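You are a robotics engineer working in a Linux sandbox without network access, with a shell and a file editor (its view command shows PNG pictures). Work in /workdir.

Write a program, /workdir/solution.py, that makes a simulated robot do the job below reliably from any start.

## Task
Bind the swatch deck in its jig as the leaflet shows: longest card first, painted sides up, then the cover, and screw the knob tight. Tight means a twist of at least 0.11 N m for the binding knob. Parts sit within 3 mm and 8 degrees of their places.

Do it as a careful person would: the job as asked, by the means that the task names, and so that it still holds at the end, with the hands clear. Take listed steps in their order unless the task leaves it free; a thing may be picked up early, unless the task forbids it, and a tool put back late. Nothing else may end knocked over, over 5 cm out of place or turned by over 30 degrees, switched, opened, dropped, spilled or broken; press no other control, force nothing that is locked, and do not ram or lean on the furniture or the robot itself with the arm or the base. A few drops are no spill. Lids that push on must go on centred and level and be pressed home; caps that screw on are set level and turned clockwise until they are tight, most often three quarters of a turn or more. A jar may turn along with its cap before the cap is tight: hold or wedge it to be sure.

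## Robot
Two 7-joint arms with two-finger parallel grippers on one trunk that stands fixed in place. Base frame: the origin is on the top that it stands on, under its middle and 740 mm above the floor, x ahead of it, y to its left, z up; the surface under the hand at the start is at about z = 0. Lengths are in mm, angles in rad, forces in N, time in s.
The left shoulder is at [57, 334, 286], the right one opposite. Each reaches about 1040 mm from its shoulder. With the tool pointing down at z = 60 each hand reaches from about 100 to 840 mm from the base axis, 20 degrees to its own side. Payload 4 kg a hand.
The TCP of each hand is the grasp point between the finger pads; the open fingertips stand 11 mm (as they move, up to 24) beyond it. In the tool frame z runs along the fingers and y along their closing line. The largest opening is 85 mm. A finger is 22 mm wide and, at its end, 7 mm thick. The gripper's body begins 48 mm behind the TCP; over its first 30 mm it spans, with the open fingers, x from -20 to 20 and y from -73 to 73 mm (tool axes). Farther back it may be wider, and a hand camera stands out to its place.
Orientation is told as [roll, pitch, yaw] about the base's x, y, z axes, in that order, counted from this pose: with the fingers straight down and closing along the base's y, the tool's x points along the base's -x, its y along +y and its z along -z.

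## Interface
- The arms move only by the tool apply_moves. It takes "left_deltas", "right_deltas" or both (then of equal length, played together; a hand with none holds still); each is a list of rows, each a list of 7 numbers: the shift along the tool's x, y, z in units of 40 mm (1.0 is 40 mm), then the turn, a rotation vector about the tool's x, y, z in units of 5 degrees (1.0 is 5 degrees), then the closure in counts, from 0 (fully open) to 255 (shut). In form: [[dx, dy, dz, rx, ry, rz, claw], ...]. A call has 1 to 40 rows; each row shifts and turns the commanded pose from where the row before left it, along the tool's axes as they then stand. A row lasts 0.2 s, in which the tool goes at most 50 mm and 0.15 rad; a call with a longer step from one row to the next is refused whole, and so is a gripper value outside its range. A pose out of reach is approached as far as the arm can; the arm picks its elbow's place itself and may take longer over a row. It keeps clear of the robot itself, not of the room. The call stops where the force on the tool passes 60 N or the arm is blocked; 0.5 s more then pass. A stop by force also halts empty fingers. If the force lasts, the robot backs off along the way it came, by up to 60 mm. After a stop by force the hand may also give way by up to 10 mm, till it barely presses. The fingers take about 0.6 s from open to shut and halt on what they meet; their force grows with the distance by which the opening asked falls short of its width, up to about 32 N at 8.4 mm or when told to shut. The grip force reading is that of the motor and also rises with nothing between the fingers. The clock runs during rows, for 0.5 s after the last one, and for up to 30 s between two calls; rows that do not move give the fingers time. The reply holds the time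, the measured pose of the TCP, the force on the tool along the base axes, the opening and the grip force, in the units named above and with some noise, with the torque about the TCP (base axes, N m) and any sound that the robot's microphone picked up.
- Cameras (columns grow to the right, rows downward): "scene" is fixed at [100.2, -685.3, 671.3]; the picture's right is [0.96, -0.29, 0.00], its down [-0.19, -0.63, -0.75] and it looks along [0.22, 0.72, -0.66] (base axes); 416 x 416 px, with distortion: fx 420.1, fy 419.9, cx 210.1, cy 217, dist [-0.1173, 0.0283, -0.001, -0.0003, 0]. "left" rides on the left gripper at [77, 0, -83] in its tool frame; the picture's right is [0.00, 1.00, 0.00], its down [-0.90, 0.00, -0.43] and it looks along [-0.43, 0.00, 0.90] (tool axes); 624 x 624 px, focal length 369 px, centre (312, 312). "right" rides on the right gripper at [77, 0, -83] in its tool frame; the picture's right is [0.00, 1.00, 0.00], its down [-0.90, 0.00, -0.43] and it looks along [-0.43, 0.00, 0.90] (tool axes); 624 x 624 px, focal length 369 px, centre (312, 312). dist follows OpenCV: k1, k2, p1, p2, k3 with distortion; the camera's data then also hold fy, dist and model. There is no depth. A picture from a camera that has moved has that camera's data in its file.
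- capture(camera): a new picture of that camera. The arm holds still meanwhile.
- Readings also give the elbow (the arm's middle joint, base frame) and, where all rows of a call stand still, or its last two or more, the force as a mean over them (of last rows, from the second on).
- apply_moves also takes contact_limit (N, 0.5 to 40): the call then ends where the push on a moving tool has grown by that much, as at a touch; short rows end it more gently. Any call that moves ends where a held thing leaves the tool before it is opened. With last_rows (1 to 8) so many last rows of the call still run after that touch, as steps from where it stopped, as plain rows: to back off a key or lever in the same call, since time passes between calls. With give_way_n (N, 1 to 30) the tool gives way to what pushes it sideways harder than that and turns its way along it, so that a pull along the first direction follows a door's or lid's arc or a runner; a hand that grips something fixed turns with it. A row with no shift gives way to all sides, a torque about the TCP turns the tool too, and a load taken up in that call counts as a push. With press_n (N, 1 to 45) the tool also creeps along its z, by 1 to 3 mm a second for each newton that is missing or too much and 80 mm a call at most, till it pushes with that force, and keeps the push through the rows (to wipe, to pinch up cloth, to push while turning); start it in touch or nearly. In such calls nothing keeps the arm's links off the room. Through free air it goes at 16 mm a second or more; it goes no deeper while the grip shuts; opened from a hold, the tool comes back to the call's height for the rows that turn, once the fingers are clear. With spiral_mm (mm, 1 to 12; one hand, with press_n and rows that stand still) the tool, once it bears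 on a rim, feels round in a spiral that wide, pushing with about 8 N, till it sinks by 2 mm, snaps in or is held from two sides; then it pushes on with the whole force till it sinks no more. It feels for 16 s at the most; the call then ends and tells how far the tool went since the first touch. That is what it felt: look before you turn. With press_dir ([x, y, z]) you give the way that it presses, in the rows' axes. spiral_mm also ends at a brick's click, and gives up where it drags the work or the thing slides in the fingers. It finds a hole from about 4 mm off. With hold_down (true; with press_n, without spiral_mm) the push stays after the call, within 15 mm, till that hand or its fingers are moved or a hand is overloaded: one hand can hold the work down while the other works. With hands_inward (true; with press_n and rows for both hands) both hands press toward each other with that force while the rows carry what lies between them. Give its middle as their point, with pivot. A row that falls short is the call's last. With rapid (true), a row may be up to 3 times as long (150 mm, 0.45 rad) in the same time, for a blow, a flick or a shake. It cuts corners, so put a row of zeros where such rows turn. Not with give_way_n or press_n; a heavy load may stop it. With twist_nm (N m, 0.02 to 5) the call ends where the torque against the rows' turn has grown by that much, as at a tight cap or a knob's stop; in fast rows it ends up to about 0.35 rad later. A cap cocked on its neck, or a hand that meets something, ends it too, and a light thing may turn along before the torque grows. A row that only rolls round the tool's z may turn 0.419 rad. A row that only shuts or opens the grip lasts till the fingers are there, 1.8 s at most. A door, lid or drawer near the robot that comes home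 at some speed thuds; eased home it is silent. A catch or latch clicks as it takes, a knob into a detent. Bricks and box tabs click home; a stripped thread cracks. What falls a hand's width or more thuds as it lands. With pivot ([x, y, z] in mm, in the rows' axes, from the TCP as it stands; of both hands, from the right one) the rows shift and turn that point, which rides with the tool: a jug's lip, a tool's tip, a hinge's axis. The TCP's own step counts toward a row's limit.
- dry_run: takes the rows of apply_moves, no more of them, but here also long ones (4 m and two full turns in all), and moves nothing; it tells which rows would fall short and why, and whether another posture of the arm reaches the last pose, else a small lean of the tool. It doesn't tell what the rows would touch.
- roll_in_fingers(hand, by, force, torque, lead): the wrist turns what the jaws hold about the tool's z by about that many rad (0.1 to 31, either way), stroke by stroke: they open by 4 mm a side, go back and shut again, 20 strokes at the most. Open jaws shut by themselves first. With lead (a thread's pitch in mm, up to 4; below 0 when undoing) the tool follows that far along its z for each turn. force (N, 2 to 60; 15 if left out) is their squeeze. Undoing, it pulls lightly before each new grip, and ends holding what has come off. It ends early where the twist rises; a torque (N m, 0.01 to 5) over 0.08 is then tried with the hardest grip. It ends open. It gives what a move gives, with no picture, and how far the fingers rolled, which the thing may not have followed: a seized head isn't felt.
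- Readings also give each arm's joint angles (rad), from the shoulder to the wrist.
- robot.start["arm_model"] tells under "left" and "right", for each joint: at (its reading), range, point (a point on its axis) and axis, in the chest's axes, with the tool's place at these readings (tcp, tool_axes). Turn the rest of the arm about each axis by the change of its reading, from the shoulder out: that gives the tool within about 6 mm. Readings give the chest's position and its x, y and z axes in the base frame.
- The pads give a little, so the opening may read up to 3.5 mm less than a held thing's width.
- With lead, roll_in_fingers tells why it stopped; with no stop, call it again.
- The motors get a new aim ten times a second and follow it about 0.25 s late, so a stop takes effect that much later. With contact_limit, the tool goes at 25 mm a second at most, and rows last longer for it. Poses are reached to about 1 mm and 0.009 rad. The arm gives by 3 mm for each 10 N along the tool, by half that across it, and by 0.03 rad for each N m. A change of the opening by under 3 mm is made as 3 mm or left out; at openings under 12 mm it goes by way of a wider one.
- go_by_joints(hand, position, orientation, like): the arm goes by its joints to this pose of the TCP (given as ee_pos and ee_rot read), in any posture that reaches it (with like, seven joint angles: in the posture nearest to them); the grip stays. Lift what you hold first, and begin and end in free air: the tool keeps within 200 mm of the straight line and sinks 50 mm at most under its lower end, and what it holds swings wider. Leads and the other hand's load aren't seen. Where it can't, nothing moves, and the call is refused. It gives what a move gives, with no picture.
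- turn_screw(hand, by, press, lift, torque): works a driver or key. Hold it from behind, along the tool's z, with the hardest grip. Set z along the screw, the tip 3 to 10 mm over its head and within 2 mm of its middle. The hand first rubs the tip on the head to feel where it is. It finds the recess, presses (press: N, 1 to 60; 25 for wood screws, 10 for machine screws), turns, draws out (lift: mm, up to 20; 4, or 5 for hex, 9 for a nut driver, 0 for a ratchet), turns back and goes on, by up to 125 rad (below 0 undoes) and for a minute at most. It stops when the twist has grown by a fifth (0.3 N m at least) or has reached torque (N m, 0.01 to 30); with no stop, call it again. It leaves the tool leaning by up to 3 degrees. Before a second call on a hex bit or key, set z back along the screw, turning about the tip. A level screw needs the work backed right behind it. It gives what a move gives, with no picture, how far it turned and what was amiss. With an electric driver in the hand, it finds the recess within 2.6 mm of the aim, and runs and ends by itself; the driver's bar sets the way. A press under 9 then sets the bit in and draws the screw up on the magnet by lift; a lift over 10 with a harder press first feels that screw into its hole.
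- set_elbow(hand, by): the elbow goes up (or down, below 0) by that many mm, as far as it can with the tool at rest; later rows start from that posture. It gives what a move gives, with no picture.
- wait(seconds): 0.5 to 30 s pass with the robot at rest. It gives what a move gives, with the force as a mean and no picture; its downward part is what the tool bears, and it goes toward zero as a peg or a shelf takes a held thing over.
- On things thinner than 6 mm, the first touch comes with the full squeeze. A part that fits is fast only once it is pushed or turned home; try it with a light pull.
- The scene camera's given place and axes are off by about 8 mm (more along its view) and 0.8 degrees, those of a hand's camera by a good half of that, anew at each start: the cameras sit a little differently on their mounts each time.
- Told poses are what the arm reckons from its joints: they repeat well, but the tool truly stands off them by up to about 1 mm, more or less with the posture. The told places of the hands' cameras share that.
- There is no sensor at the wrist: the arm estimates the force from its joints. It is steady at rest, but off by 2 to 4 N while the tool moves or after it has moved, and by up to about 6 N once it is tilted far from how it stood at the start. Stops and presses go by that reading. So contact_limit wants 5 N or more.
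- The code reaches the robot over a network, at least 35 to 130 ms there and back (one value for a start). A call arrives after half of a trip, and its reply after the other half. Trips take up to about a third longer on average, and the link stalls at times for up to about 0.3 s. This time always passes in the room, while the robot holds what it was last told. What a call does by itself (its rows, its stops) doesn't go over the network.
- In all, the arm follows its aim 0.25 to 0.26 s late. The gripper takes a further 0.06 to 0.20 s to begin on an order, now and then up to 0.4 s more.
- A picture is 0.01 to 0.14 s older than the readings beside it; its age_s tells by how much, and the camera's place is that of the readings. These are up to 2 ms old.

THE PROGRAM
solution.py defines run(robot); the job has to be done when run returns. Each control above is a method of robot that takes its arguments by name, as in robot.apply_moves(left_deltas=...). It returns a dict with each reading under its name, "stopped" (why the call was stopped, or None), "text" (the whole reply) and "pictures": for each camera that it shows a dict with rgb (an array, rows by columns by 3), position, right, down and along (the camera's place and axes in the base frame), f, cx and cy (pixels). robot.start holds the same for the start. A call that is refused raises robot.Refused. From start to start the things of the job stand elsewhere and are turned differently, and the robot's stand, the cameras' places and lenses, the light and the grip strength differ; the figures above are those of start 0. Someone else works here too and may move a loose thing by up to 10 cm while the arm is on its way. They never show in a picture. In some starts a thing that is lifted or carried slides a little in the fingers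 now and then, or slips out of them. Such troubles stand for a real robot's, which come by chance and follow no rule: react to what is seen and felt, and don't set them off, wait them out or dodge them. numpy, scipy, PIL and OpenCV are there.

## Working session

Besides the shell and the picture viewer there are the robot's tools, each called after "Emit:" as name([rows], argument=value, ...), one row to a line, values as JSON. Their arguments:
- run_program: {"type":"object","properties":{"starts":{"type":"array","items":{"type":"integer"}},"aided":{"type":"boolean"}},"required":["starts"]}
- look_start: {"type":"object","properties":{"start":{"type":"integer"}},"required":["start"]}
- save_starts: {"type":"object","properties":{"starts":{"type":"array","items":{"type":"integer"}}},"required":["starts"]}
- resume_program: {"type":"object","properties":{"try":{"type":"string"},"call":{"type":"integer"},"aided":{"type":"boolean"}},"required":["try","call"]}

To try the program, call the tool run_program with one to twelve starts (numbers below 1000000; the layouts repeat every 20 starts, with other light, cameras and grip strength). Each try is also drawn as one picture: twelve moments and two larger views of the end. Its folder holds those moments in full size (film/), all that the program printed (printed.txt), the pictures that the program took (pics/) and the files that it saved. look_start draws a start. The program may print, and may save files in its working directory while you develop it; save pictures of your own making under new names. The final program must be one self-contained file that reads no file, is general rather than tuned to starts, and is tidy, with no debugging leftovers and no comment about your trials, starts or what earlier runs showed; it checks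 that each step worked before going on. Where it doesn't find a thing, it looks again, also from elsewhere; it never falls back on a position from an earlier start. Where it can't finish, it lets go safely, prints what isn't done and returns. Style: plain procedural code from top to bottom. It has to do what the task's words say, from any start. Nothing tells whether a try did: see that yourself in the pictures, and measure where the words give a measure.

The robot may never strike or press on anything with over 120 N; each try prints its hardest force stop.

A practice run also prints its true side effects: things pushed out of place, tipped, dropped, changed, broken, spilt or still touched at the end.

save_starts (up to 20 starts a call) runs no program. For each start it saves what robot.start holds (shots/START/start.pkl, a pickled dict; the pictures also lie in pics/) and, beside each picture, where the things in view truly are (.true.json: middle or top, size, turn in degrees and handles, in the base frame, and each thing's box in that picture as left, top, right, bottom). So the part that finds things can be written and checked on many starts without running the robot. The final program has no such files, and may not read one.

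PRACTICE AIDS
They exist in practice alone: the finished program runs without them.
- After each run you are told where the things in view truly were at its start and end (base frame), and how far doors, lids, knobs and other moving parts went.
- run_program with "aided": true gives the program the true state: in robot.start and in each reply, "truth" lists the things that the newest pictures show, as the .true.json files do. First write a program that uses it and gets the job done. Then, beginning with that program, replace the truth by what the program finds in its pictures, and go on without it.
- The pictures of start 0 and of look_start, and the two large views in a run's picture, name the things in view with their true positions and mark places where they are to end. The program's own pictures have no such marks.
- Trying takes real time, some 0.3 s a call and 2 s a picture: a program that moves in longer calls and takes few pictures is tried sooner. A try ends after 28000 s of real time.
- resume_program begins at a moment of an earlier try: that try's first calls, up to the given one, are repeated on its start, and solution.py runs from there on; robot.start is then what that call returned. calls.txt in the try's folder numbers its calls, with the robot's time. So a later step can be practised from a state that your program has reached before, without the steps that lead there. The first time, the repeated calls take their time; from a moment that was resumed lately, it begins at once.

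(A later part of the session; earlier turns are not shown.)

```bash
cd /workdir && ls && wc -l main.py && cat build.py && sed -n 1,330p main.py
```

```text
aided1.py
all_left.png
all_right.png
all_scene.png
build.py
data.py
dropcall.py
drops.pkl
edit1.py
faces.pkl
fallvis.py
hung.py
hungcall.py
knobset.pkl
knobset.py
knobvis.py
lib0.py
lib1.py
lost.pkl
lostpics.py
m.png
m2.png
main.py
main_v1.py
main_v2.py
main_v3.py
main_v4.py
main_v5.py
main_v6.py
main_v7.py
main_v8.py
mklost.py
mktest.py
mont.py
mounts.pkl
pics
rec.py
rep.py
rough
runs
shots
slides.py
snip.py
solution.py
st.py
stacked.pkl
start0
summ.py
t1.py
t10.py
t11.py
t12.py
t13.py
t14.py
t2.py
t3.py
t4.py
t5.py
t6.py
t7.py
t8.py
t9.py
vis0.py
vision.py
1076 main.py
import sys,re
s=open('main.py').read()
if sys.argv[1]=='final':
    s=re.sub(r'(?s)# DEV-BEGIN.*?# DEV-END\n+','',s)
    s=''.join(l for l in s.splitlines(True) if not l.rstrip().endswith('# DEV'))
elif len(sys.argv)>2: s=s.replace('INJECT = 0.0','INJECT = '+sys.argv[2])
compile(s,'solution.py','exec'); open('solution.py','w').write(s); print(len(s.splitlines()),'lines')
"""Bind the swatch deck with the right hand: cards from long to short, the cover, then the knob.

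Lengths are in mm and angles in rad. A pose is a 4 x 4 matrix in the base frame. The frame of a
flat part has its origin in the middle of the hole on the printed face, x toward the head end and
z out of that face. The jig's frame has its origin under the post at z = 0, with the same x.
"""
import cv2
import numpy as np
from scipy import ndimage
from scipy.optimize import least_squares
from scipy.spatial.transform import Rotation

# The kit.
WIDTH = 36.0
HOLE_FROM_HEAD = 12.0
HOLE_RADIUS = 3.1
CARDS = [dict(name=f"{n} mm card", length=n, thick=2.0, tone="white") for n in range(170, 73, -8)]
COVER = dict(name="cover", length=64, thick=3.0, tone="navy")
BACK = dict(name="deck back", length=178, thick=3.0, tone="navy")
BOARD_Z, RISER_Z, BACK_Z, SHOULDER_Z, POST_Z = 6.0, 14.0, 21.0, 49.4, 56.0
POST_RADIUS = 2.5
LEAFLET_X = 90.0
KNOB_WIDTH, KNOB_HEIGHT, THREAD_PITCH = 22.0, 17.0, 0.8
GROOVE_RADIUS, RIM_RADIUS = 8.62, 10.9
TIGHT_NM, LEAST_TURNS = 0.18, 4

# The robot.
FINGERS_DOWN = np.diag([-1.0, 1.0, -1.0, 1.0])
CAMERA_IN_TOOL = np.array([[0, -0.9, -0.43, 77], [1, 0, 0, 0], [0, -0.43, 0.9, -83], [0, 0, 0, 1]])
CAMERA_LEAN = 0.44
TIP = 23.0
KNOB_GRASP = np.array([[-1, 0, 0, 0], [0, 1, 0, 0], [0, 0, -1, TIP - 12], [0, 0, 0, 1]])
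HALF_FINGER = 11.0
LEANS = np.radians([0, 8, 14, 20, 28])
TRAVEL_Z = 95.0
MIDDLE_YAW = -1.45
VIEWPOINTS = ([(-5, -150), (-5, 110)], [(-70, -250), (-70, 0), (-70, 200)], [(-5, -250), (-5, -20), (-5, 200)])
WORK_POSTURE = [0.0, 0.33, -0.66, 1.45, 0.2, 1.43, 2.49]


class NotDone(Exception):
    """A step could not be finished."""


# DEV-BEGIN
import pickle, time
DEV = dict(log=None, pics=[], truth={})
np.set_printoptions(precision=2, suppress=True, linewidth=250)


def note(*a):
    if DEV["log"] is None:
        DEV["log"] = open("log.txt", "w")
    print(*a, file=DEV["log"], flush=True)


def mark(hand, bench, tag):
    note("=====", tag, "t", hand["reading"]["time"])
    DEV["tag"] = tag
    DEV.setdefault("states", {})[tag] = pickle.dumps((hand["mount"], bench, hand["reading"]["time"]))
    pickle.dump(DEV["states"], open("states.pkl", "wb"))


def fmt(T):
    return f"{T[:3, 3]} rpy {Rotation.from_matrix(T[:3, :3]).as_euler('xyz', degrees=True)}"


INJECT = 0.0
RNG = np.random.default_rng()


def inject(hand, part, target):
    name = part["name"] if part else "knob"
    if name in DEV.setdefault("dropped", set()) or RNG.random() >= INJECT or not holds(hand, WIDTH if part else KNOB_WIDTH):
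        return
    DEV["dropped"].add(name)
    rows = rows_through(hand["aim"], route(hand, target), hand["claw"], 40)
    k = int(RNG.integers(0, len(rows)))
    rows = rows[:k] + [r[:6] + [claw_for(46 if part else 32)] for r in rows[k:k + 1]]
    hand["robot"].apply_moves(right_deltas=rows)
    hand["robot"].wait(seconds=0.5)
    set_fingers(hand, 0)
    hand["aim"] = tool_pose(hand["reading"])
    note("DROP at", hand["aim"][:3, 3])


def truth(part):
    for t in DEV["truth"].values():
        if "size" in t and t["size"][1] == (part["length"] if part else 22):
            return f"TRUE {t['centre']} yaw {t.get('yaw')} tilt {t.get('tilt')} z {t.get('foot_top_z')}"
    return ""
# DEV-END


# Poses

def nudges(steps):
    """Poses from rows of shift and rotation vector."""
    steps = np.asarray(steps, float)
    poses = np.tile(np.eye(4), steps.shape[:-1] + (1, 1))
    poses[..., :3, :3] = Rotation.from_rotvec(steps[..., 3:]).as_matrix()
    poses[..., :3, 3] = steps[..., :3]
    return poses


def shift(x=0.0, y=0.0, z=0.0):
    return nudges([x, y, z, 0, 0, 0])


def turn(yaw=0.0, lean=0.0):
    return nudges([0, 0, 0, 0, 0, yaw]) @ nudges([0, 0, 0, 0, lean, 0])


def carry(poses, points):
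    return points @ np.swapaxes(poses[..., :3, :3], -1, -2) + poses[..., None, :3, 3]


def yaw_of(pose, near=0.0):
    """The heading of a pose, from its y axis, within half a turn of a given one."""
    return (np.arctan2(-pose[0, 1], pose[1, 1]) - near + np.pi) % (2 * np.pi) + near - np.pi


def place_of(pose):
    return shift(*pose[:3, 3])


def middle_of(part):
    return shift(HOLE_FROM_HEAD - part["length"] / 2)


def tilt_of(pose):
    return np.arccos(np.clip(pose[2, 2], -1, 1))


def apart(a, b):
    return np.linalg.norm(a[:2, 3] - b[:2, 3])


def about_middle(part, nudge):
    """A change of a part's pose that is given about its middle."""
    return middle_of(part) @ nudge @ np.linalg.inv(middle_of(part))


def grid(*axes):
    return np.stack(np.meshgrid(*axes, indexing="ij"), axis=-1).reshape(-1, len(axes))


# Pictures

def make_view(picture, mount):
    """A picture with its camera's corrected pose, and the tones in which the parts stand out."""
    told = shift(*picture["position"])
    axes = np.column_stack([picture[key] for key in ("right", "down", "along")])
    told[:3, :3] = Rotation.from_matrix(axes).as_matrix()
    rgb = cv2.GaussianBlur(np.asarray(picture["rgb"], np.float32), (0, 0), 0.6)
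    red, blue = rgb[..., 0], rgb[..., 2]
    lines = 1 - ((rgb + 30) / (cv2.morphologyEx(rgb, cv2.MORPH_CLOSE, ring(0, 3)) + 30)).min(axis=2)
    return dict(told=told, pose=told @ mount, f=picture["f"],
                centre=np.array([picture["cx"], picture["cy"]]) - 0.5,
                rgb=rgb, white=rgb.min(axis=2), grey=rgb.mean(axis=2), lines=lines,
                navy=200 * (blue - red) / (blue + red + 20))


def project(view, points):
    local = (points - view["pose"][:3, 3]) @ view["pose"][:3, :3]
    return view["centre"] + view["f"] * local[..., :2] / np.maximum(local[..., 2:], 1)


def on_plane(view, pixel, z):
    ray = view["pose"][:3, :3] @ np.append((pixel - view["centre"]) / view["f"], 1)
    eye = view["pose"][:3, 3]
    return eye + ray * (z - eye[2]) / ray[2]


def sample(view, tone, points):
    """The picture's values at a table of points in space."""
    pixels = project(view, points).astype(np.float32)
    return cv2.remap(view[tone], pixels, None, cv2.INTER_LINEAR, borderMode=cv2.BORDER_REPLICATE)


def top_view(view, tone, z, yaw=0.0, pitch=1):
    """The plane at height z at one pixel for `pitch` millimetres, its points, and which of them are in view."""
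    x, y = np.mgrid[-300:300:pitch, -300:300:pitch]
    points = carry(shift(*on_plane(view, view["centre"] - [0, 60], z)) @ turn(yaw), np.stack([x, y, 0 * x], axis=-1))
    seen = (np.abs(project(view, points) - view["centre"]) < view["centre"] - 2).all(axis=-1)
    return sample(view, tone, points), points, seen


def ring(inner, outer):
    n = int(outer)
    radius = np.hypot(*np.mgrid[-n:n + 1, -n:n + 1])
    return ((radius >= inner) & (radius <= outer)).astype(np.uint8)


def spokes(count):
    angles = np.linspace(0, 2 * np.pi, count, endpoint=False)
    return np.column_stack([np.cos(angles), np.sin(angles), 0 * angles])


def peaks(score, points, least, count):
    """The points at the highest local peaks of a score."""
    top = (score == cv2.dilate(score, ring(0, 8))) & (score > least)
    return points[top][np.argsort(-score[top])][:count]


def fit_disc(view, tone, centre, radius, reach):
    """Centre and radius of a dark level disc, and the share of its rim that agrees."""
    ways = spokes(48)
    terms = np.column_stack([ways[:, :2], np.ones(len(ways))])
    radii = radius + np.linspace(-reach, reach, 61)
    for _ in range(3):
        profiles = sample(view, tone, centre + ways[:, None] * radii[:, None])
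        slopes = ndimage.gaussian_filter1d(profiles, 3, axis=1, order=1, mode="nearest")
        rim = radii[slopes.argmax(axis=1)]
        weights = np.ones(len(rim))
        for _ in range(8):
            answer = np.linalg.lstsq(terms * weights[:, None], rim * weights, rcond=None)[0]
            weights = 1 / np.hypot(1, (terms @ answer - rim) / (0.05 * radius))
        centre = centre + [answer[0], answer[1], 0]
    return centre, answer[2], np.mean(weights > 0.5)


def find_holes(view, tone, z):
    flat, points, seen = top_view(view, tone, z)
    depth = cv2.erode(cv2.blur(flat, (3, 3)), ring(5.5, 7)) - cv2.blur(flat, (3, 3))
    discs = [fit_disc(view, tone, point, HOLE_RADIUS, 2.0) for point in peaks(depth * seen, points, 15, 30)]
    return [centre for centre, radius, share in discs if share > 0.5 and 2.0 < radius < 3.8]


def fit_mount(views):
    """How the camera sits off its told pose: the cards' holes must agree between all views."""
    z = RISER_Z + 1.5
    sightings = [(view, project(view, hole)) for view in views for hole in find_holes(view, "white", z)]
    if len(sightings) < 15:
        return None

    def spots(step):
        mount = nudges(step)
        return np.array([on_plane(dict(view, pose=view["told"] @ mount), pixel, z)[:2] for view, pixel in sightings])

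    def scatter(step):
        found = spots(step)
        return np.concatenate([(found - mean @ found).ravel(), step / [50, 50, 50, 0.1, 0.1, 0.1]])

    step = np.zeros(6)
    for gap in (25, 4, 1.5):
        found = spots(step)
        same = np.linalg.norm(found[:, None] - found, axis=-1) < gap
        mean = same / same.sum(axis=1, keepdims=True)
        step = least_squares(scatter, step, x_scale=[1, 1, 1, 0.003, 0.003, 0.003], loss="soft_l1", f_scale=0.3).x
    note("mount", step[:3], step[3:] * 1000, "rms", scatter(step)[:-6].std().round(2), "n", np.sum(same.sum(axis=1) > 2))  # DEV
    return nudges(step) if np.sum(same.sum(axis=1) > 2) >= 15 else None


def outline(part):
    """Points round a part's face (two sides, head, tail, hole) and their outward normals."""
    tail = HOLE_FROM_HEAD - part["length"]
    along, across = np.linspace(tail + 2, HOLE_FROM_HEAD - 2, 30), np.linspace(2 - WIDTH / 2, WIDTH / 2 - 2, 16)
    rows = np.array([(x, side * WIDTH / 2, 0, 0, side, 0) for side in (-1, 1) for x in along]
                    + [(x, y, 0, np.sign(x), 0, 0) for x in (HOLE_FROM_HEAD, tail) for y in across]
                    + [(*HOLE_RADIUS * way, *-way) for way in spokes(12)])
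    return rows[:, :3], rows[:, 3:]


def contrasts(view, part, poses):
    """How clearly each of the outline's five stretches shows at each pose, from -1 to 1."""
    points, normals = outline(part)
    inside = sample(view, part["tone"], carry(poses, points - 0.8 * normals))
    outside = sample(view, part["tone"], carry(poses, points + 1.5 * normals))
    stretches = np.split(np.tanh((inside - outside) / 20), [30, 60, 76, 92], axis=1)
    return np.column_stack([stretch.mean(axis=1) for stretch in stretches])


def best_pose(view, part, poses):
    stretches = contrasts(view, part, poses)
    scores = 0.6 * stretches.mean(axis=1) + 0.4 * stretches[:, :4].min(axis=1)
    return poses[scores.argmax()], scores.max()


def search_pose(view, part, pose, spread):
    """The best match near a pose, by trials about the part's middle that close in round by round."""
    random = np.random.default_rng(0)
    for shrink in (1.0, 0.6, 0.3, 0.15):
        steps = np.vstack([np.zeros(6), random.normal(size=(1500, 6)) * spread * shrink])
        pose, score = best_pose(view, part, pose @ about_middle(part, nudges(steps)))
    return pose, score


def rim_pixels(view, part, pose, reach):
    """For each outline point, the pixel of the first clear edge going outward, and whether there is one."""
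    points, normals = outline(part)
    offsets = np.arange(-reach - 0.6, reach + 0.65, 0.1)
    probes = points[:, None] + normals[:, None] * offsets[:, None]
    on_hole = np.linalg.norm(points, axis=1, keepdims=True) < 2 * HOLE_RADIUS
    smear = (np.cross([0, 0, 1], normals) * np.where(on_hole, 0.2, 0.8))[:, None]
    tone = "white" if part["tone"] == "white" else "grey"
    profiles = np.mean([sample(view, tone, carry(pose, probes + k * smear)) for k in (-1, 0, 1)], axis=0)
    slopes = -10 * ndimage.gaussian_filter1d(profiles, 2, axis=1, order=1)[:, 6:-6]
    if part["tone"] == "navy":
        # A dark part is darker than what lies behind it, but lighter than its own side wall.
        sight = carry(np.linalg.inv(pose), view["pose"][None, :3, 3]) - points
        slopes[np.sum(sight * normals, axis=1) < 0.25 * sight[:, 2]] *= -1
    inner = slopes[:, 1:-1]
    clear = inner > np.maximum(8, 0.4 * slopes.max(axis=1, keepdims=True))
    edges = clear & (inner > slopes[:, :-2]) & (inner >= slopes[:, 2:])
    rim = points + normals * offsets[7 + edges.argmax(axis=1), None]
    return project(view, carry(pose, rim)), edges.any(axis=1)


def fit_outline(view, part, pose, spread, pads_at=np.inf):
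    """The pose that fits the edges best, and the share of them that agree. The pads hide some."""
    points, normals = outline(part)
    shown = (np.abs(points[:, 0] - pads_at) > HALF_FINGER + 2) | (normals[:, 1] == 0)

    def misfit(step):
        gaps = np.sum((project(view, carry(pose @ nudges(step), points)) - pixels) * across, axis=1)
        return np.concatenate([gaps[found & shown], 0.5 * step / spread])

    step = np.zeros(6)
    for reach in (2.6, 1.5, 1.0):
        now = pose @ nudges(step)
        pixels, found = rim_pixels(view, part, now, reach)
        along = project(view, carry(now, points + np.cross([0, 0, 1], normals))) - project(view, carry(now, points))
        across = along[:, ::-1] * [1, -1] / np.linalg.norm(along, axis=1, keepdims=True)
        step = least_squares(misfit, step, x_scale=spread, loss="cauchy", f_scale=0.6).x
    return pose @ nudges(step), np.sum(np.abs(misfit(step)[:-6]) < 0.8) / shown.sum()


def find_flat_parts(view, parts):
    """Part, pose and score of all that lie level on risers, told apart by their length."""
```

```bash
cd /workdir && sed -n 330,700p main.py
```

```text
    """Part, pose and score of all that lie level on risers, told apart by their length."""
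    found = []
    for tone, thick in {(part["tone"], part["thick"]) for part in parts}:
        for hole in find_holes(view, tone, RISER_Z + thick):
            poses = shift(*hole) @ nudges(grid([0], [0], [0], [0], [0], np.radians(np.arange(0, 360, 1.5))))
            rough = poses[contrasts(view, dict(COVER, tone=tone), poses)[:, :3].mean(axis=1).argmax()]
            near = [-0.6, 0, 0.6]
            poses = rough @ nudges(grid(near, near, [0], [0], [0], np.radians(np.arange(-2.4, 2.5, 0.4))))
            fits = [(part, *best_pose(view, part, poses)) for part in parts if part["tone"] == tone]
            found.append(max(fits, key=lambda fit: fit[2]))
    return [fit for fit in found if fit[2] > 0.75]


def face_at(view, part, pose):
    """The colours where the part's face would be at this pose, at one pixel a millimetre."""
    x, y = np.mgrid[HOLE_FROM_HEAD - part["length"]:HOLE_FROM_HEAD, -WIDTH / 2:WIDTH / 2] + 0.5
    return sample(view, "rgb", carry(pose, np.stack([x, y, 0 * x], axis=-1)))


def find_face(view, part, z):
    """The level pose at this height that looks most like the part's face, and how well it matches."""
    face = cv2.resize(part["face"], None, fx=0.5, fy=0.5, interpolation=cv2.INTER_AREA)
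    from_corner = shift(part["length"] - HOLE_FROM_HEAD - 1, WIDTH / 2 - 1)
    fits = []
    for yaw in np.radians(np.arange(0, 360, 5)):
        flat, points, _ = top_view(view, "rgb", z, yaw, pitch=2)
        _, match, _, (column, row) = cv2.minMaxLoc(cv2.matchTemplate(flat, face, cv2.TM_CCORR_NORMED))
        fits.append((shift(*points[row, column]) @ turn(yaw) @ from_corner, match))
    return max(fits, key=lambda fit: fit[1])


def detail_of(face, blur):
    """The pattern of a face at one scale, whatever the light on it."""
    fine, coarse = (cv2.GaussianBlur(np.log(face + 30), (0, 0), size) for size in (blur, 3 * blur))
    detail = (fine - coarse)[::round(blur), ::round(blur)].ravel()
    return detail / (detail.std() + 0.001)


def fit_face(views, part, pose):
    """The pose near this one at which the face matches all views best, and their correlation there."""
    def moved(step):
        return pose @ about_middle(part, nudges((step - 1) * [10, 10, 15, 0.3, 0.2, 0.2]))

    def misfit(step):
        gaps = [detail_of(face_at(view, part, moved(step)), blur) - wanted for view in views]
        return np.concatenate(gaps + [2 * (step - 1)])

    step = np.ones(6)
    for blur in (3, 1.5, 0.8):
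        wanted = detail_of(part["face"], blur)
        step = least_squares(misfit, step, diff_step=0.02, loss="cauchy", max_nfev=12).x
    return moved(step), 1 - np.mean(misfit(step)[:-6] ** 2) / 2


def find_back(view):
    """The pose of the empty deck back: a navy strip of its size, with the post near one end."""
    flat, points, seen = top_view(view, "navy", BACK_Z)
    for level in (10, 0, 20, -10, 30):
        labels, count = ndimage.label(ndimage.binary_opening((flat > level) & seen, iterations=2))
        for label in np.flatnonzero(np.bincount(labels.ravel())[1:] > 4000) + 1:
            middle, size, angle = cv2.minAreaRect(points[labels == label][:, :2].astype(np.float32))
            if abs(max(size) - BACK["length"]) < 14 and abs(min(size) - WIDTH) < 7:
                yaw = np.radians(angle + 90 * (size[0] < size[1]))
                ends = [shift(*middle, BACK_Z) @ turn(yaw + half) @ shift(max(size) / 2 - HOLE_FROM_HEAD)
                        for half in (0, np.pi)]
                return min(ends, key=lambda end: sample(view, "navy", end[:3, 3] + 2 * spokes(8)[None]).min())
    return None


def find_discs(view, z):
    """Likely places of the knob's top near this height: plain discs of its size."""
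    flat, points, seen = top_view(view, "rgb", z)
    steps = []
    for way in spokes(24)[:, :2]:
        inner, rim, outer = (np.roll(flat, np.round((RIM_RADIUS + out) * way).astype(int), axis=(0, 1))
                             for out in (-6, -1.4, 1.6))
        steps.append(np.abs(outer - rim).sum(axis=2) - np.abs(rim - inner).sum(axis=2))
    return peaks(np.tanh(np.sort(steps, axis=0)[2:12] / 40).mean(axis=0) * seen, points, 0.2, 30)


def fit_knob_top(view, pose, spread):
    """The pose of the knob's top that fits its groove and its rim best, and the share of them that agrees."""
    ways = spokes(60)
    circles = ways * np.array([GROOVE_RADIUS, RIM_RADIUS])[:, None, None]

    def misfit(step):
        gaps = np.sum((project(view, carry(pose @ nudges(step), circles)) - pixels) * across, axis=-1)
        return np.concatenate([(gaps * [[1], [0.4]])[found], 0.5 * step / spread])

    step = np.zeros(6)
    for reach in (1.5, 1.0, 0.8):
        probes = carry(pose @ nudges(step), circles[:, :, None] + ways[:, None] * np.linspace(-reach, reach, 41)[:, None])
        groove = ndimage.gaussian_filter1d(sample(view, "lines", probes[0]), 2, axis=1)
        slopes = ndimage.gaussian_filter1d(sample(view, "rgb", probes[1]), 2, axis=1, order=1, mode="nearest")
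        signs = np.array([20 * groove, 0.8 * np.abs(slopes).sum(axis=2) / reach])
        pixels = project(view, np.take_along_axis(probes, signs.argmax(axis=2)[..., None, None], axis=2)[:, :, 0])
        found = signs.max(axis=2) > 1
        across = project(view, probes[:, :, -1]) - project(view, probes[:, :, 0])
        across /= np.linalg.norm(across, axis=-1, keepdims=True)
        step = least_squares(misfit, step, x_scale=spread, loss="cauchy", f_scale=0.4).x
    return pose @ nudges(step), np.sum(np.abs(misfit(step)[:-6]) < 0.5) / found.size


def find_knob_top(view, z, play, wanted, least):
    """The pose of the knob's top near this height at a wanted spot, tilted by about `play`, or None."""
    best, best_share = None, least
    for spot in filter(wanted, find_discs(view, z)):
        pose, share = fit_knob_top(view, shift(*spot), np.array([3, 3, 3, play, play, 0.01]))
        marks = sample(view, "lines", carry(pose, spokes(16)[:, None] * np.linspace(1, 6.5, 4)[:, None])).mean()
        if share > 0.5: note("disc", fmt(pose), "share %.2f marks %.3f" % (share, marks), truth(None))  # DEV
        if share > best_share and marks < 0.045 and abs(pose[2, 3] - z) < 10:
            best, best_share = pose, share
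    return best


# The hand

def tool_pose(reading, side="right"):
    pose = shift(*reading[side + "_ee_pos"])
    pose[:3, :3] = Rotation.from_euler("xyz", reading[side + "_ee_rot"]).as_matrix()
    return pose @ FINGERS_DOWN


def rows_through(start, poses, claw, step):
    rows = []
    for end in poses:
        spin = Rotation.from_matrix(start[:3, :3].T @ end[:3, :3]).as_rotvec()
        way = start[:3, :3].T @ (end[:3, 3] - start[:3, 3])
        count = int(np.ceil(max(np.linalg.norm(way) / step, np.linalg.norm(spin) / 0.13, 1)))
        for i in range(count):
            part_way = Rotation.from_rotvec(-spin * i / count).apply(way) / count
            rows.append([*map(float, part_way / 40), *map(float, np.degrees(spin) / count / 5), claw])
        start = end
    return rows


def move(hand, *poses, step=40, **limits):
    """Goes through the poses and tells whether the tool got to the last one."""
    rows = rows_through(hand["aim"], poses, hand["claw"], step)
    for first in range(0, len(rows), 40):
        hand["reading"] = hand["robot"].apply_moves(right_deltas=rows[first:first + 40], **limits)
        if hand["reading"]["stopped"]:
            break
    if not hand["reading"]["stopped"] and np.linalg.norm(hand["reading"]["right_ee_pos"] - poses[-1][:3, 3]) > 2:
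        hand["reading"] = hand["robot"].wait(seconds=0.5)
        note("settle", np.linalg.norm(hand["reading"]["right_ee_pos"] - poses[-1][:3, 3]).round(1))  # DEV
    tool = tool_pose(hand["reading"])
    error = np.linalg.inv(poses[-1]) @ tool
    error = np.concatenate([error[:3, 3], Rotation.from_matrix(error[:3, :3]).as_rotvec()])
    there = not hand["reading"]["stopped"] and np.linalg.norm(error[:3]) < 4 and np.linalg.norm(error[3:]) < 0.04
    # Rows count from the commanded pose, which no reading tells: follow it, corrected a little each time.
    hand["aim"] = poses[-1] @ nudges(0.2 * error) if there else tool
    if not there: note("   MOVE", fmt(poses[-1] @ FINGERS_DOWN), "err", error[:3], error[3:] * 1000, hand["reading"]["right_wrist_force"], hand["reading"]["stopped"])  # DEV
    return there


def lower(hand, pose, step=3):
    """Goes straight down to a pose, and stops at a touch."""
    return move(hand, pose, step=step, contact_limit=8)


def route(hand, pose):
    """The way to a pose: up to travelling height, across with the wrist turning within its range, down."""
    start, end = (shift(z=max(0, TRAVEL_Z - p[2, 3])) @ p for p in (hand["aim"], pose))
    swing = yaw_of(end, MIDDLE_YAW) - yaw_of(start, MIDDLE_YAW + hand["reading"]["right_joint angles"][6])
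    way = [start]
    if abs(swing) > 2:
        way.append(place_of((start + end) / 2) @ turn(swing / 2) @ np.linalg.inv(place_of(start)) @ start)
    return way + [end, pose]


def reachable(hand, *poses):
    rows = rows_through(hand["aim"], poses, hand["claw"], 150)
    return len(rows) <= 40 and "fall short" not in hand["robot"].dry_run(right_deltas=rows)["text"]


def travel(hand, pose):
    return move(hand, *route(hand, pose))


def rise(hand):
    return move(hand, shift(z=max(0, TRAVEL_Z - hand["aim"][2, 3])) @ hand["aim"])


def claw_for(opening):
    return 255 * max(0, 1 - opening / 85)


def tip_reach(opening):
    """How far the fingertips stand beyond the TCP; they swing on an arc."""
    return np.sqrt(57 ** 2 - (opening / 2 - 5.5) ** 2) - 32.7


def set_fingers(hand, opening):
    hand["claw"] = claw_for(opening)
    hand["reading"] = hand["robot"].apply_moves(right_deltas=[[0, 0, 0, 0, 0, 0, hand["claw"]]])


def holds(hand, width):
    return abs(hand["reading"]["right_gripper_width"] - width) < 3


def lay_down(hand, pose):
    """Lowers what the hand holds to a pose of the tool, or till it touches, and lets go."""
    if travel(hand, shift(z=20) @ pose):
        lower(hand, pose)
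    set_fingers(hand, hand["reading"]["right_gripper_width"] + 10)
    rise(hand)


def look(hand):
    hand["reading"] = hand["robot"].wait(seconds=0.5)
    reply = hand["robot"].capture(camera="right")  # DEV
    DEV["truth"].update({t["name"]: t for t in reply.get("truth", [])})  # DEV
    DEV["pics"].append(dict(cam="right", tag=DEV.get("tag"), pic={k: v for k, v in reply["pictures"]["right"].items() if k != "rgb"}, mount=hand["mount"], tool=tool_pose(hand["reading"]), truth=dict(DEV["truth"])))  # DEV
    pickle.dump(DEV["pics"], open("log.pkl", "wb")); note("  pic", len(DEV["pics"]) - 1, "t", hand["reading"]["time"])  # DEV
    return make_view(reply["pictures"]["right"], hand["mount"])  # DEV
    return make_view(hand["robot"].capture(camera="right")["pictures"]["right"], hand["mount"])


def look_from(hand, eye, lean=CAMERA_LEAN):
    """A picture with the camera at this pose's place; at the usual lean it looks straight down."""
    camera = (CAMERA_IN_TOOL @ hand["mount"])[:3, 3]
    travel(hand, eye @ turn(lean=lean) @ FINGERS_DOWN @ shift(*-camera))
    return look(hand)


def look_over(hand, jig, spots):
    """Wide views of the board from over these spots, with the open fingers out of the way."""
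    hand["claw"] = claw_for(85)
    return [look_from(hand, jig @ shift(x, y, 320), lean=0.35) for x, y in spots]


# Getting ready

def make_room(hand):
    """Parks the left hand, and brings the right arm into a posture that reaches the whole board."""
    robot = hand["robot"]
    parked = shift(400, 450, 320) @ FINGERS_DOWN
    robot.apply_moves(left_deltas=rows_through(tool_pose(robot.start, "left"), [parked], 0, 40))
    reading = robot.go_by_joints(hand="right", position=[374, -40, 272], orientation=[0, CAMERA_LEAN, 0],
                                 like=WORK_POSTURE)
    hand.update(reading=reading, aim=tool_pose(reading))


def note_parts(parts, views):
    """Notes, for each part that is seen for the first time, its riser, its place on it and its face."""
    sightings = [(*fit, view) for view in views for fit in find_flat_parts(view, parts)]
    for part, pose, _, view in sorted(sightings, key=lambda sighting: -sighting[2]):
        if part["riser"] is None:
            part.update(riser=pose, place=pose, face=face_at(view, part, pose))


def survey(hand, parts):
    """Finds the jig and the parts, and calibrates the camera on the cards; gives the state of the bench."""
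    for x, y in ((340, -40), (340, 80), (340, -180), (280, -40)):
        overview = look_from(hand, shift(x, y, 380))
        back = find_back(overview)
        if back is not None:
            break
    else:
        raise NotDone("the deck back was not found")
    jig = shift(z=-BACK_Z) @ back
    views = look_over(hand, jig, VIEWPOINTS[0])
    for x in (-50, -20, -80):
        for yaw in (0, -np.pi / 2, -np.pi):
            travel(hand, jig @ shift(x, 0, 166) @ turn(yaw) @ FINGERS_DOWN)
            views.append(look(hand))
        mount = fit_mount(views)
        if mount is not None:
            break
    else:
        raise NotDone("too few cards were seen to calibrate the camera")
    hand["mount"] = mount
    for view in [overview] + views:
        view["pose"] = view["told"] @ mount
    back = find_back(overview)
    if back is not None:
        jig = shift(z=-BACK_Z) @ back
    note("jig rough", fmt(jig))  # DEV
    back, score = search_pose(views[-3], BACK, jig @ shift(z=BACK_Z), np.array([2, 2, 0, 0, 0, 0.015]))
    note("jig fine", fmt(back), score, truth(BACK))  # DEV
    note_parts(parts, [overview] + views[:2])
    note("jig", fmt(back), "found", sum(part["riser"] is not None for part in parts))  # DEV
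    return dict(jig=shift(z=-BACK_Z) @ back, parts=parts, top=BACK_Z, top_part=BACK)


def measure_post(hand, bench):
    """Sets the jig's origin on the post, as seen from straight above with the tool upright."""
    for height in (100, 100, 120, 90):
        view = look_from(hand, bench["jig"] @ shift(z=POST_Z + height), lean=0)
        guess = (bench["jig"] @ shift(z=POST_Z - 1))[:3, 3]
        centre, radius, share = fit_disc(view, bench["top_part"]["tone"], guess, POST_RADIUS + 0.5, 2.4)
        note("post", centre, "r %.2f share %.2f" % (radius, share), "eye", view["pose"][:3, 3])  # DEV
        if share > 0.6 and 1.9 < radius < 3.4:
            bench["jig"][:2, 3] = centre[:2]
            if apart(view["pose"], bench["jig"]) < 2.5:
                return
    raise NotDone("the post was not found")


def clearance(bench, tool, opening, floor=BOARD_Z):
    """The least gap between the fingers at this pose and the board or what is on it. They may just touch tops."""
    sections = ((0, 11, 7), (6, 11, 8), (12, 11, 9), (25, 11, 13), (40, 14, 25))
    points = carry(tool, np.array([(x * half, side * (opening / 2 + y * thick), tip_reach(opening) - up)
                                   for up, half, thick in sections
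                                   for x, y, side in grid([-1, -0.5, 0, 0.5, 1], [0, 0.5, 1], [-1, 1])]))
    boxes = [(bench["jig"], *box) for box in ((-500, 500, 500, floor), (-30, 20, 26, BACK_Z),
                                              (-175, 13, 20, bench["top"]), (-23, -17, 24, POST_Z))]
    for part in bench["parts"]:
        tail = HOLE_FROM_HEAD - part["length"]
        if part["riser"] is not None:
            boxes.append((part["riser"], tail + 8, HOLE_FROM_HEAD - 8, 8, RISER_Z))
        if part["place"] is not None:
            boxes.append((part["place"], tail, HOLE_FROM_HEAD, WIDTH / 2 + 1, RISER_Z + part["thick"] + 1))
    gaps = []
    for pose, rear, front, half, top in boxes:
        x, y, _ = carry(np.linalg.inv(pose), points).T
        gaps.append(np.max([rear - x, x - front, np.abs(y) - half, points[:, 2] + 2 - top], axis=0).min())
    return min(gaps)


# Cards and cover

def finger_pose(lean):
    """The leaning tool's pose over the middle of its fingertips, with their lowest corners at z = 0."""
    return shift(z=HALF_FINGER * np.sin(lean)) @ turn(lean=lean) @ FINGERS_DOWN @ shift(z=-TIP)


def grasp_on(part, lean, depth):
    """The tool's pose in the part's frame for a grip by the long edges: at the middle, but clear of the jig's pins."""
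    return shift(-max(part["length"] / 2 - HOLE_FROM_HEAD, 38 + 6 * np.tan(lean)), 0, -depth) @ finger_pose(lean)


def plan_grasp(hand, bench, part, place):
    """The best grasp that the arm reaches and that leaves the fingers room, or None.

    A part with no space under it can only be pinched with the corners of leaning fingertips."""
    floor = min(BOARD_Z, (place @ middle_of(part))[2, 3] - part["thick"])
    for depth, leans in ((10 - part["thick"], LEANS), (5.5, LEANS), (part["thick"] + 1.5, LEANS[3:])):
        for aside in np.array([0, -1, 1, -2, 2, -3, 3]) * 600 / part["length"]:
            for lean in leans:
                grasp = shift(aside) @ grasp_on(part, lean, depth)
                free = min(clearance(bench, place @ grasp, opening, floor) for opening in (WIDTH, WIDTH + 7)) > 0
                if free and reachable(hand, *route(hand, place @ grasp)):
                    note("grasp depth %.1f aside %.1f lean %.0f" % (depth, aside, np.degrees(lean)))  # DEV
                    return grasp
    return None


def see_lying(view, part, place):
    """The exact pose of a part that is expected to lie level near this place, or None."""
    rough, score = search_pose(view, part, place, np.array([1.5, 1.5, 0, 0, 0, 0.02]))
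    pose, share = fit_outline(view, part, rough, np.array([2, 2, 0.05, 0.001, 0.001, 0.03]))
    note("lying", fmt(pose), "score %.2f share %.2f" % (score, share), truth(part))  # DEV
    return pose if score > 0.6 and share > 0.5 else None


def pads_along(held):
    """Where along the held part the pads are."""
    return (np.linalg.inv(held) @ shift(z=TIP - 7))[0, 3]


def see_held(hand, part, held):
    """The pose of the held part in the tool's frame, or None if it isn't there."""
    view = look(hand)
    if not holds(hand, WIDTH):
        note("NOT HELD", hand["reading"]["right_gripper_width"], truth(part))  # DEV
        return None
    tool = tool_pose(hand["reading"])
    best, best_share = None, 0.5
```

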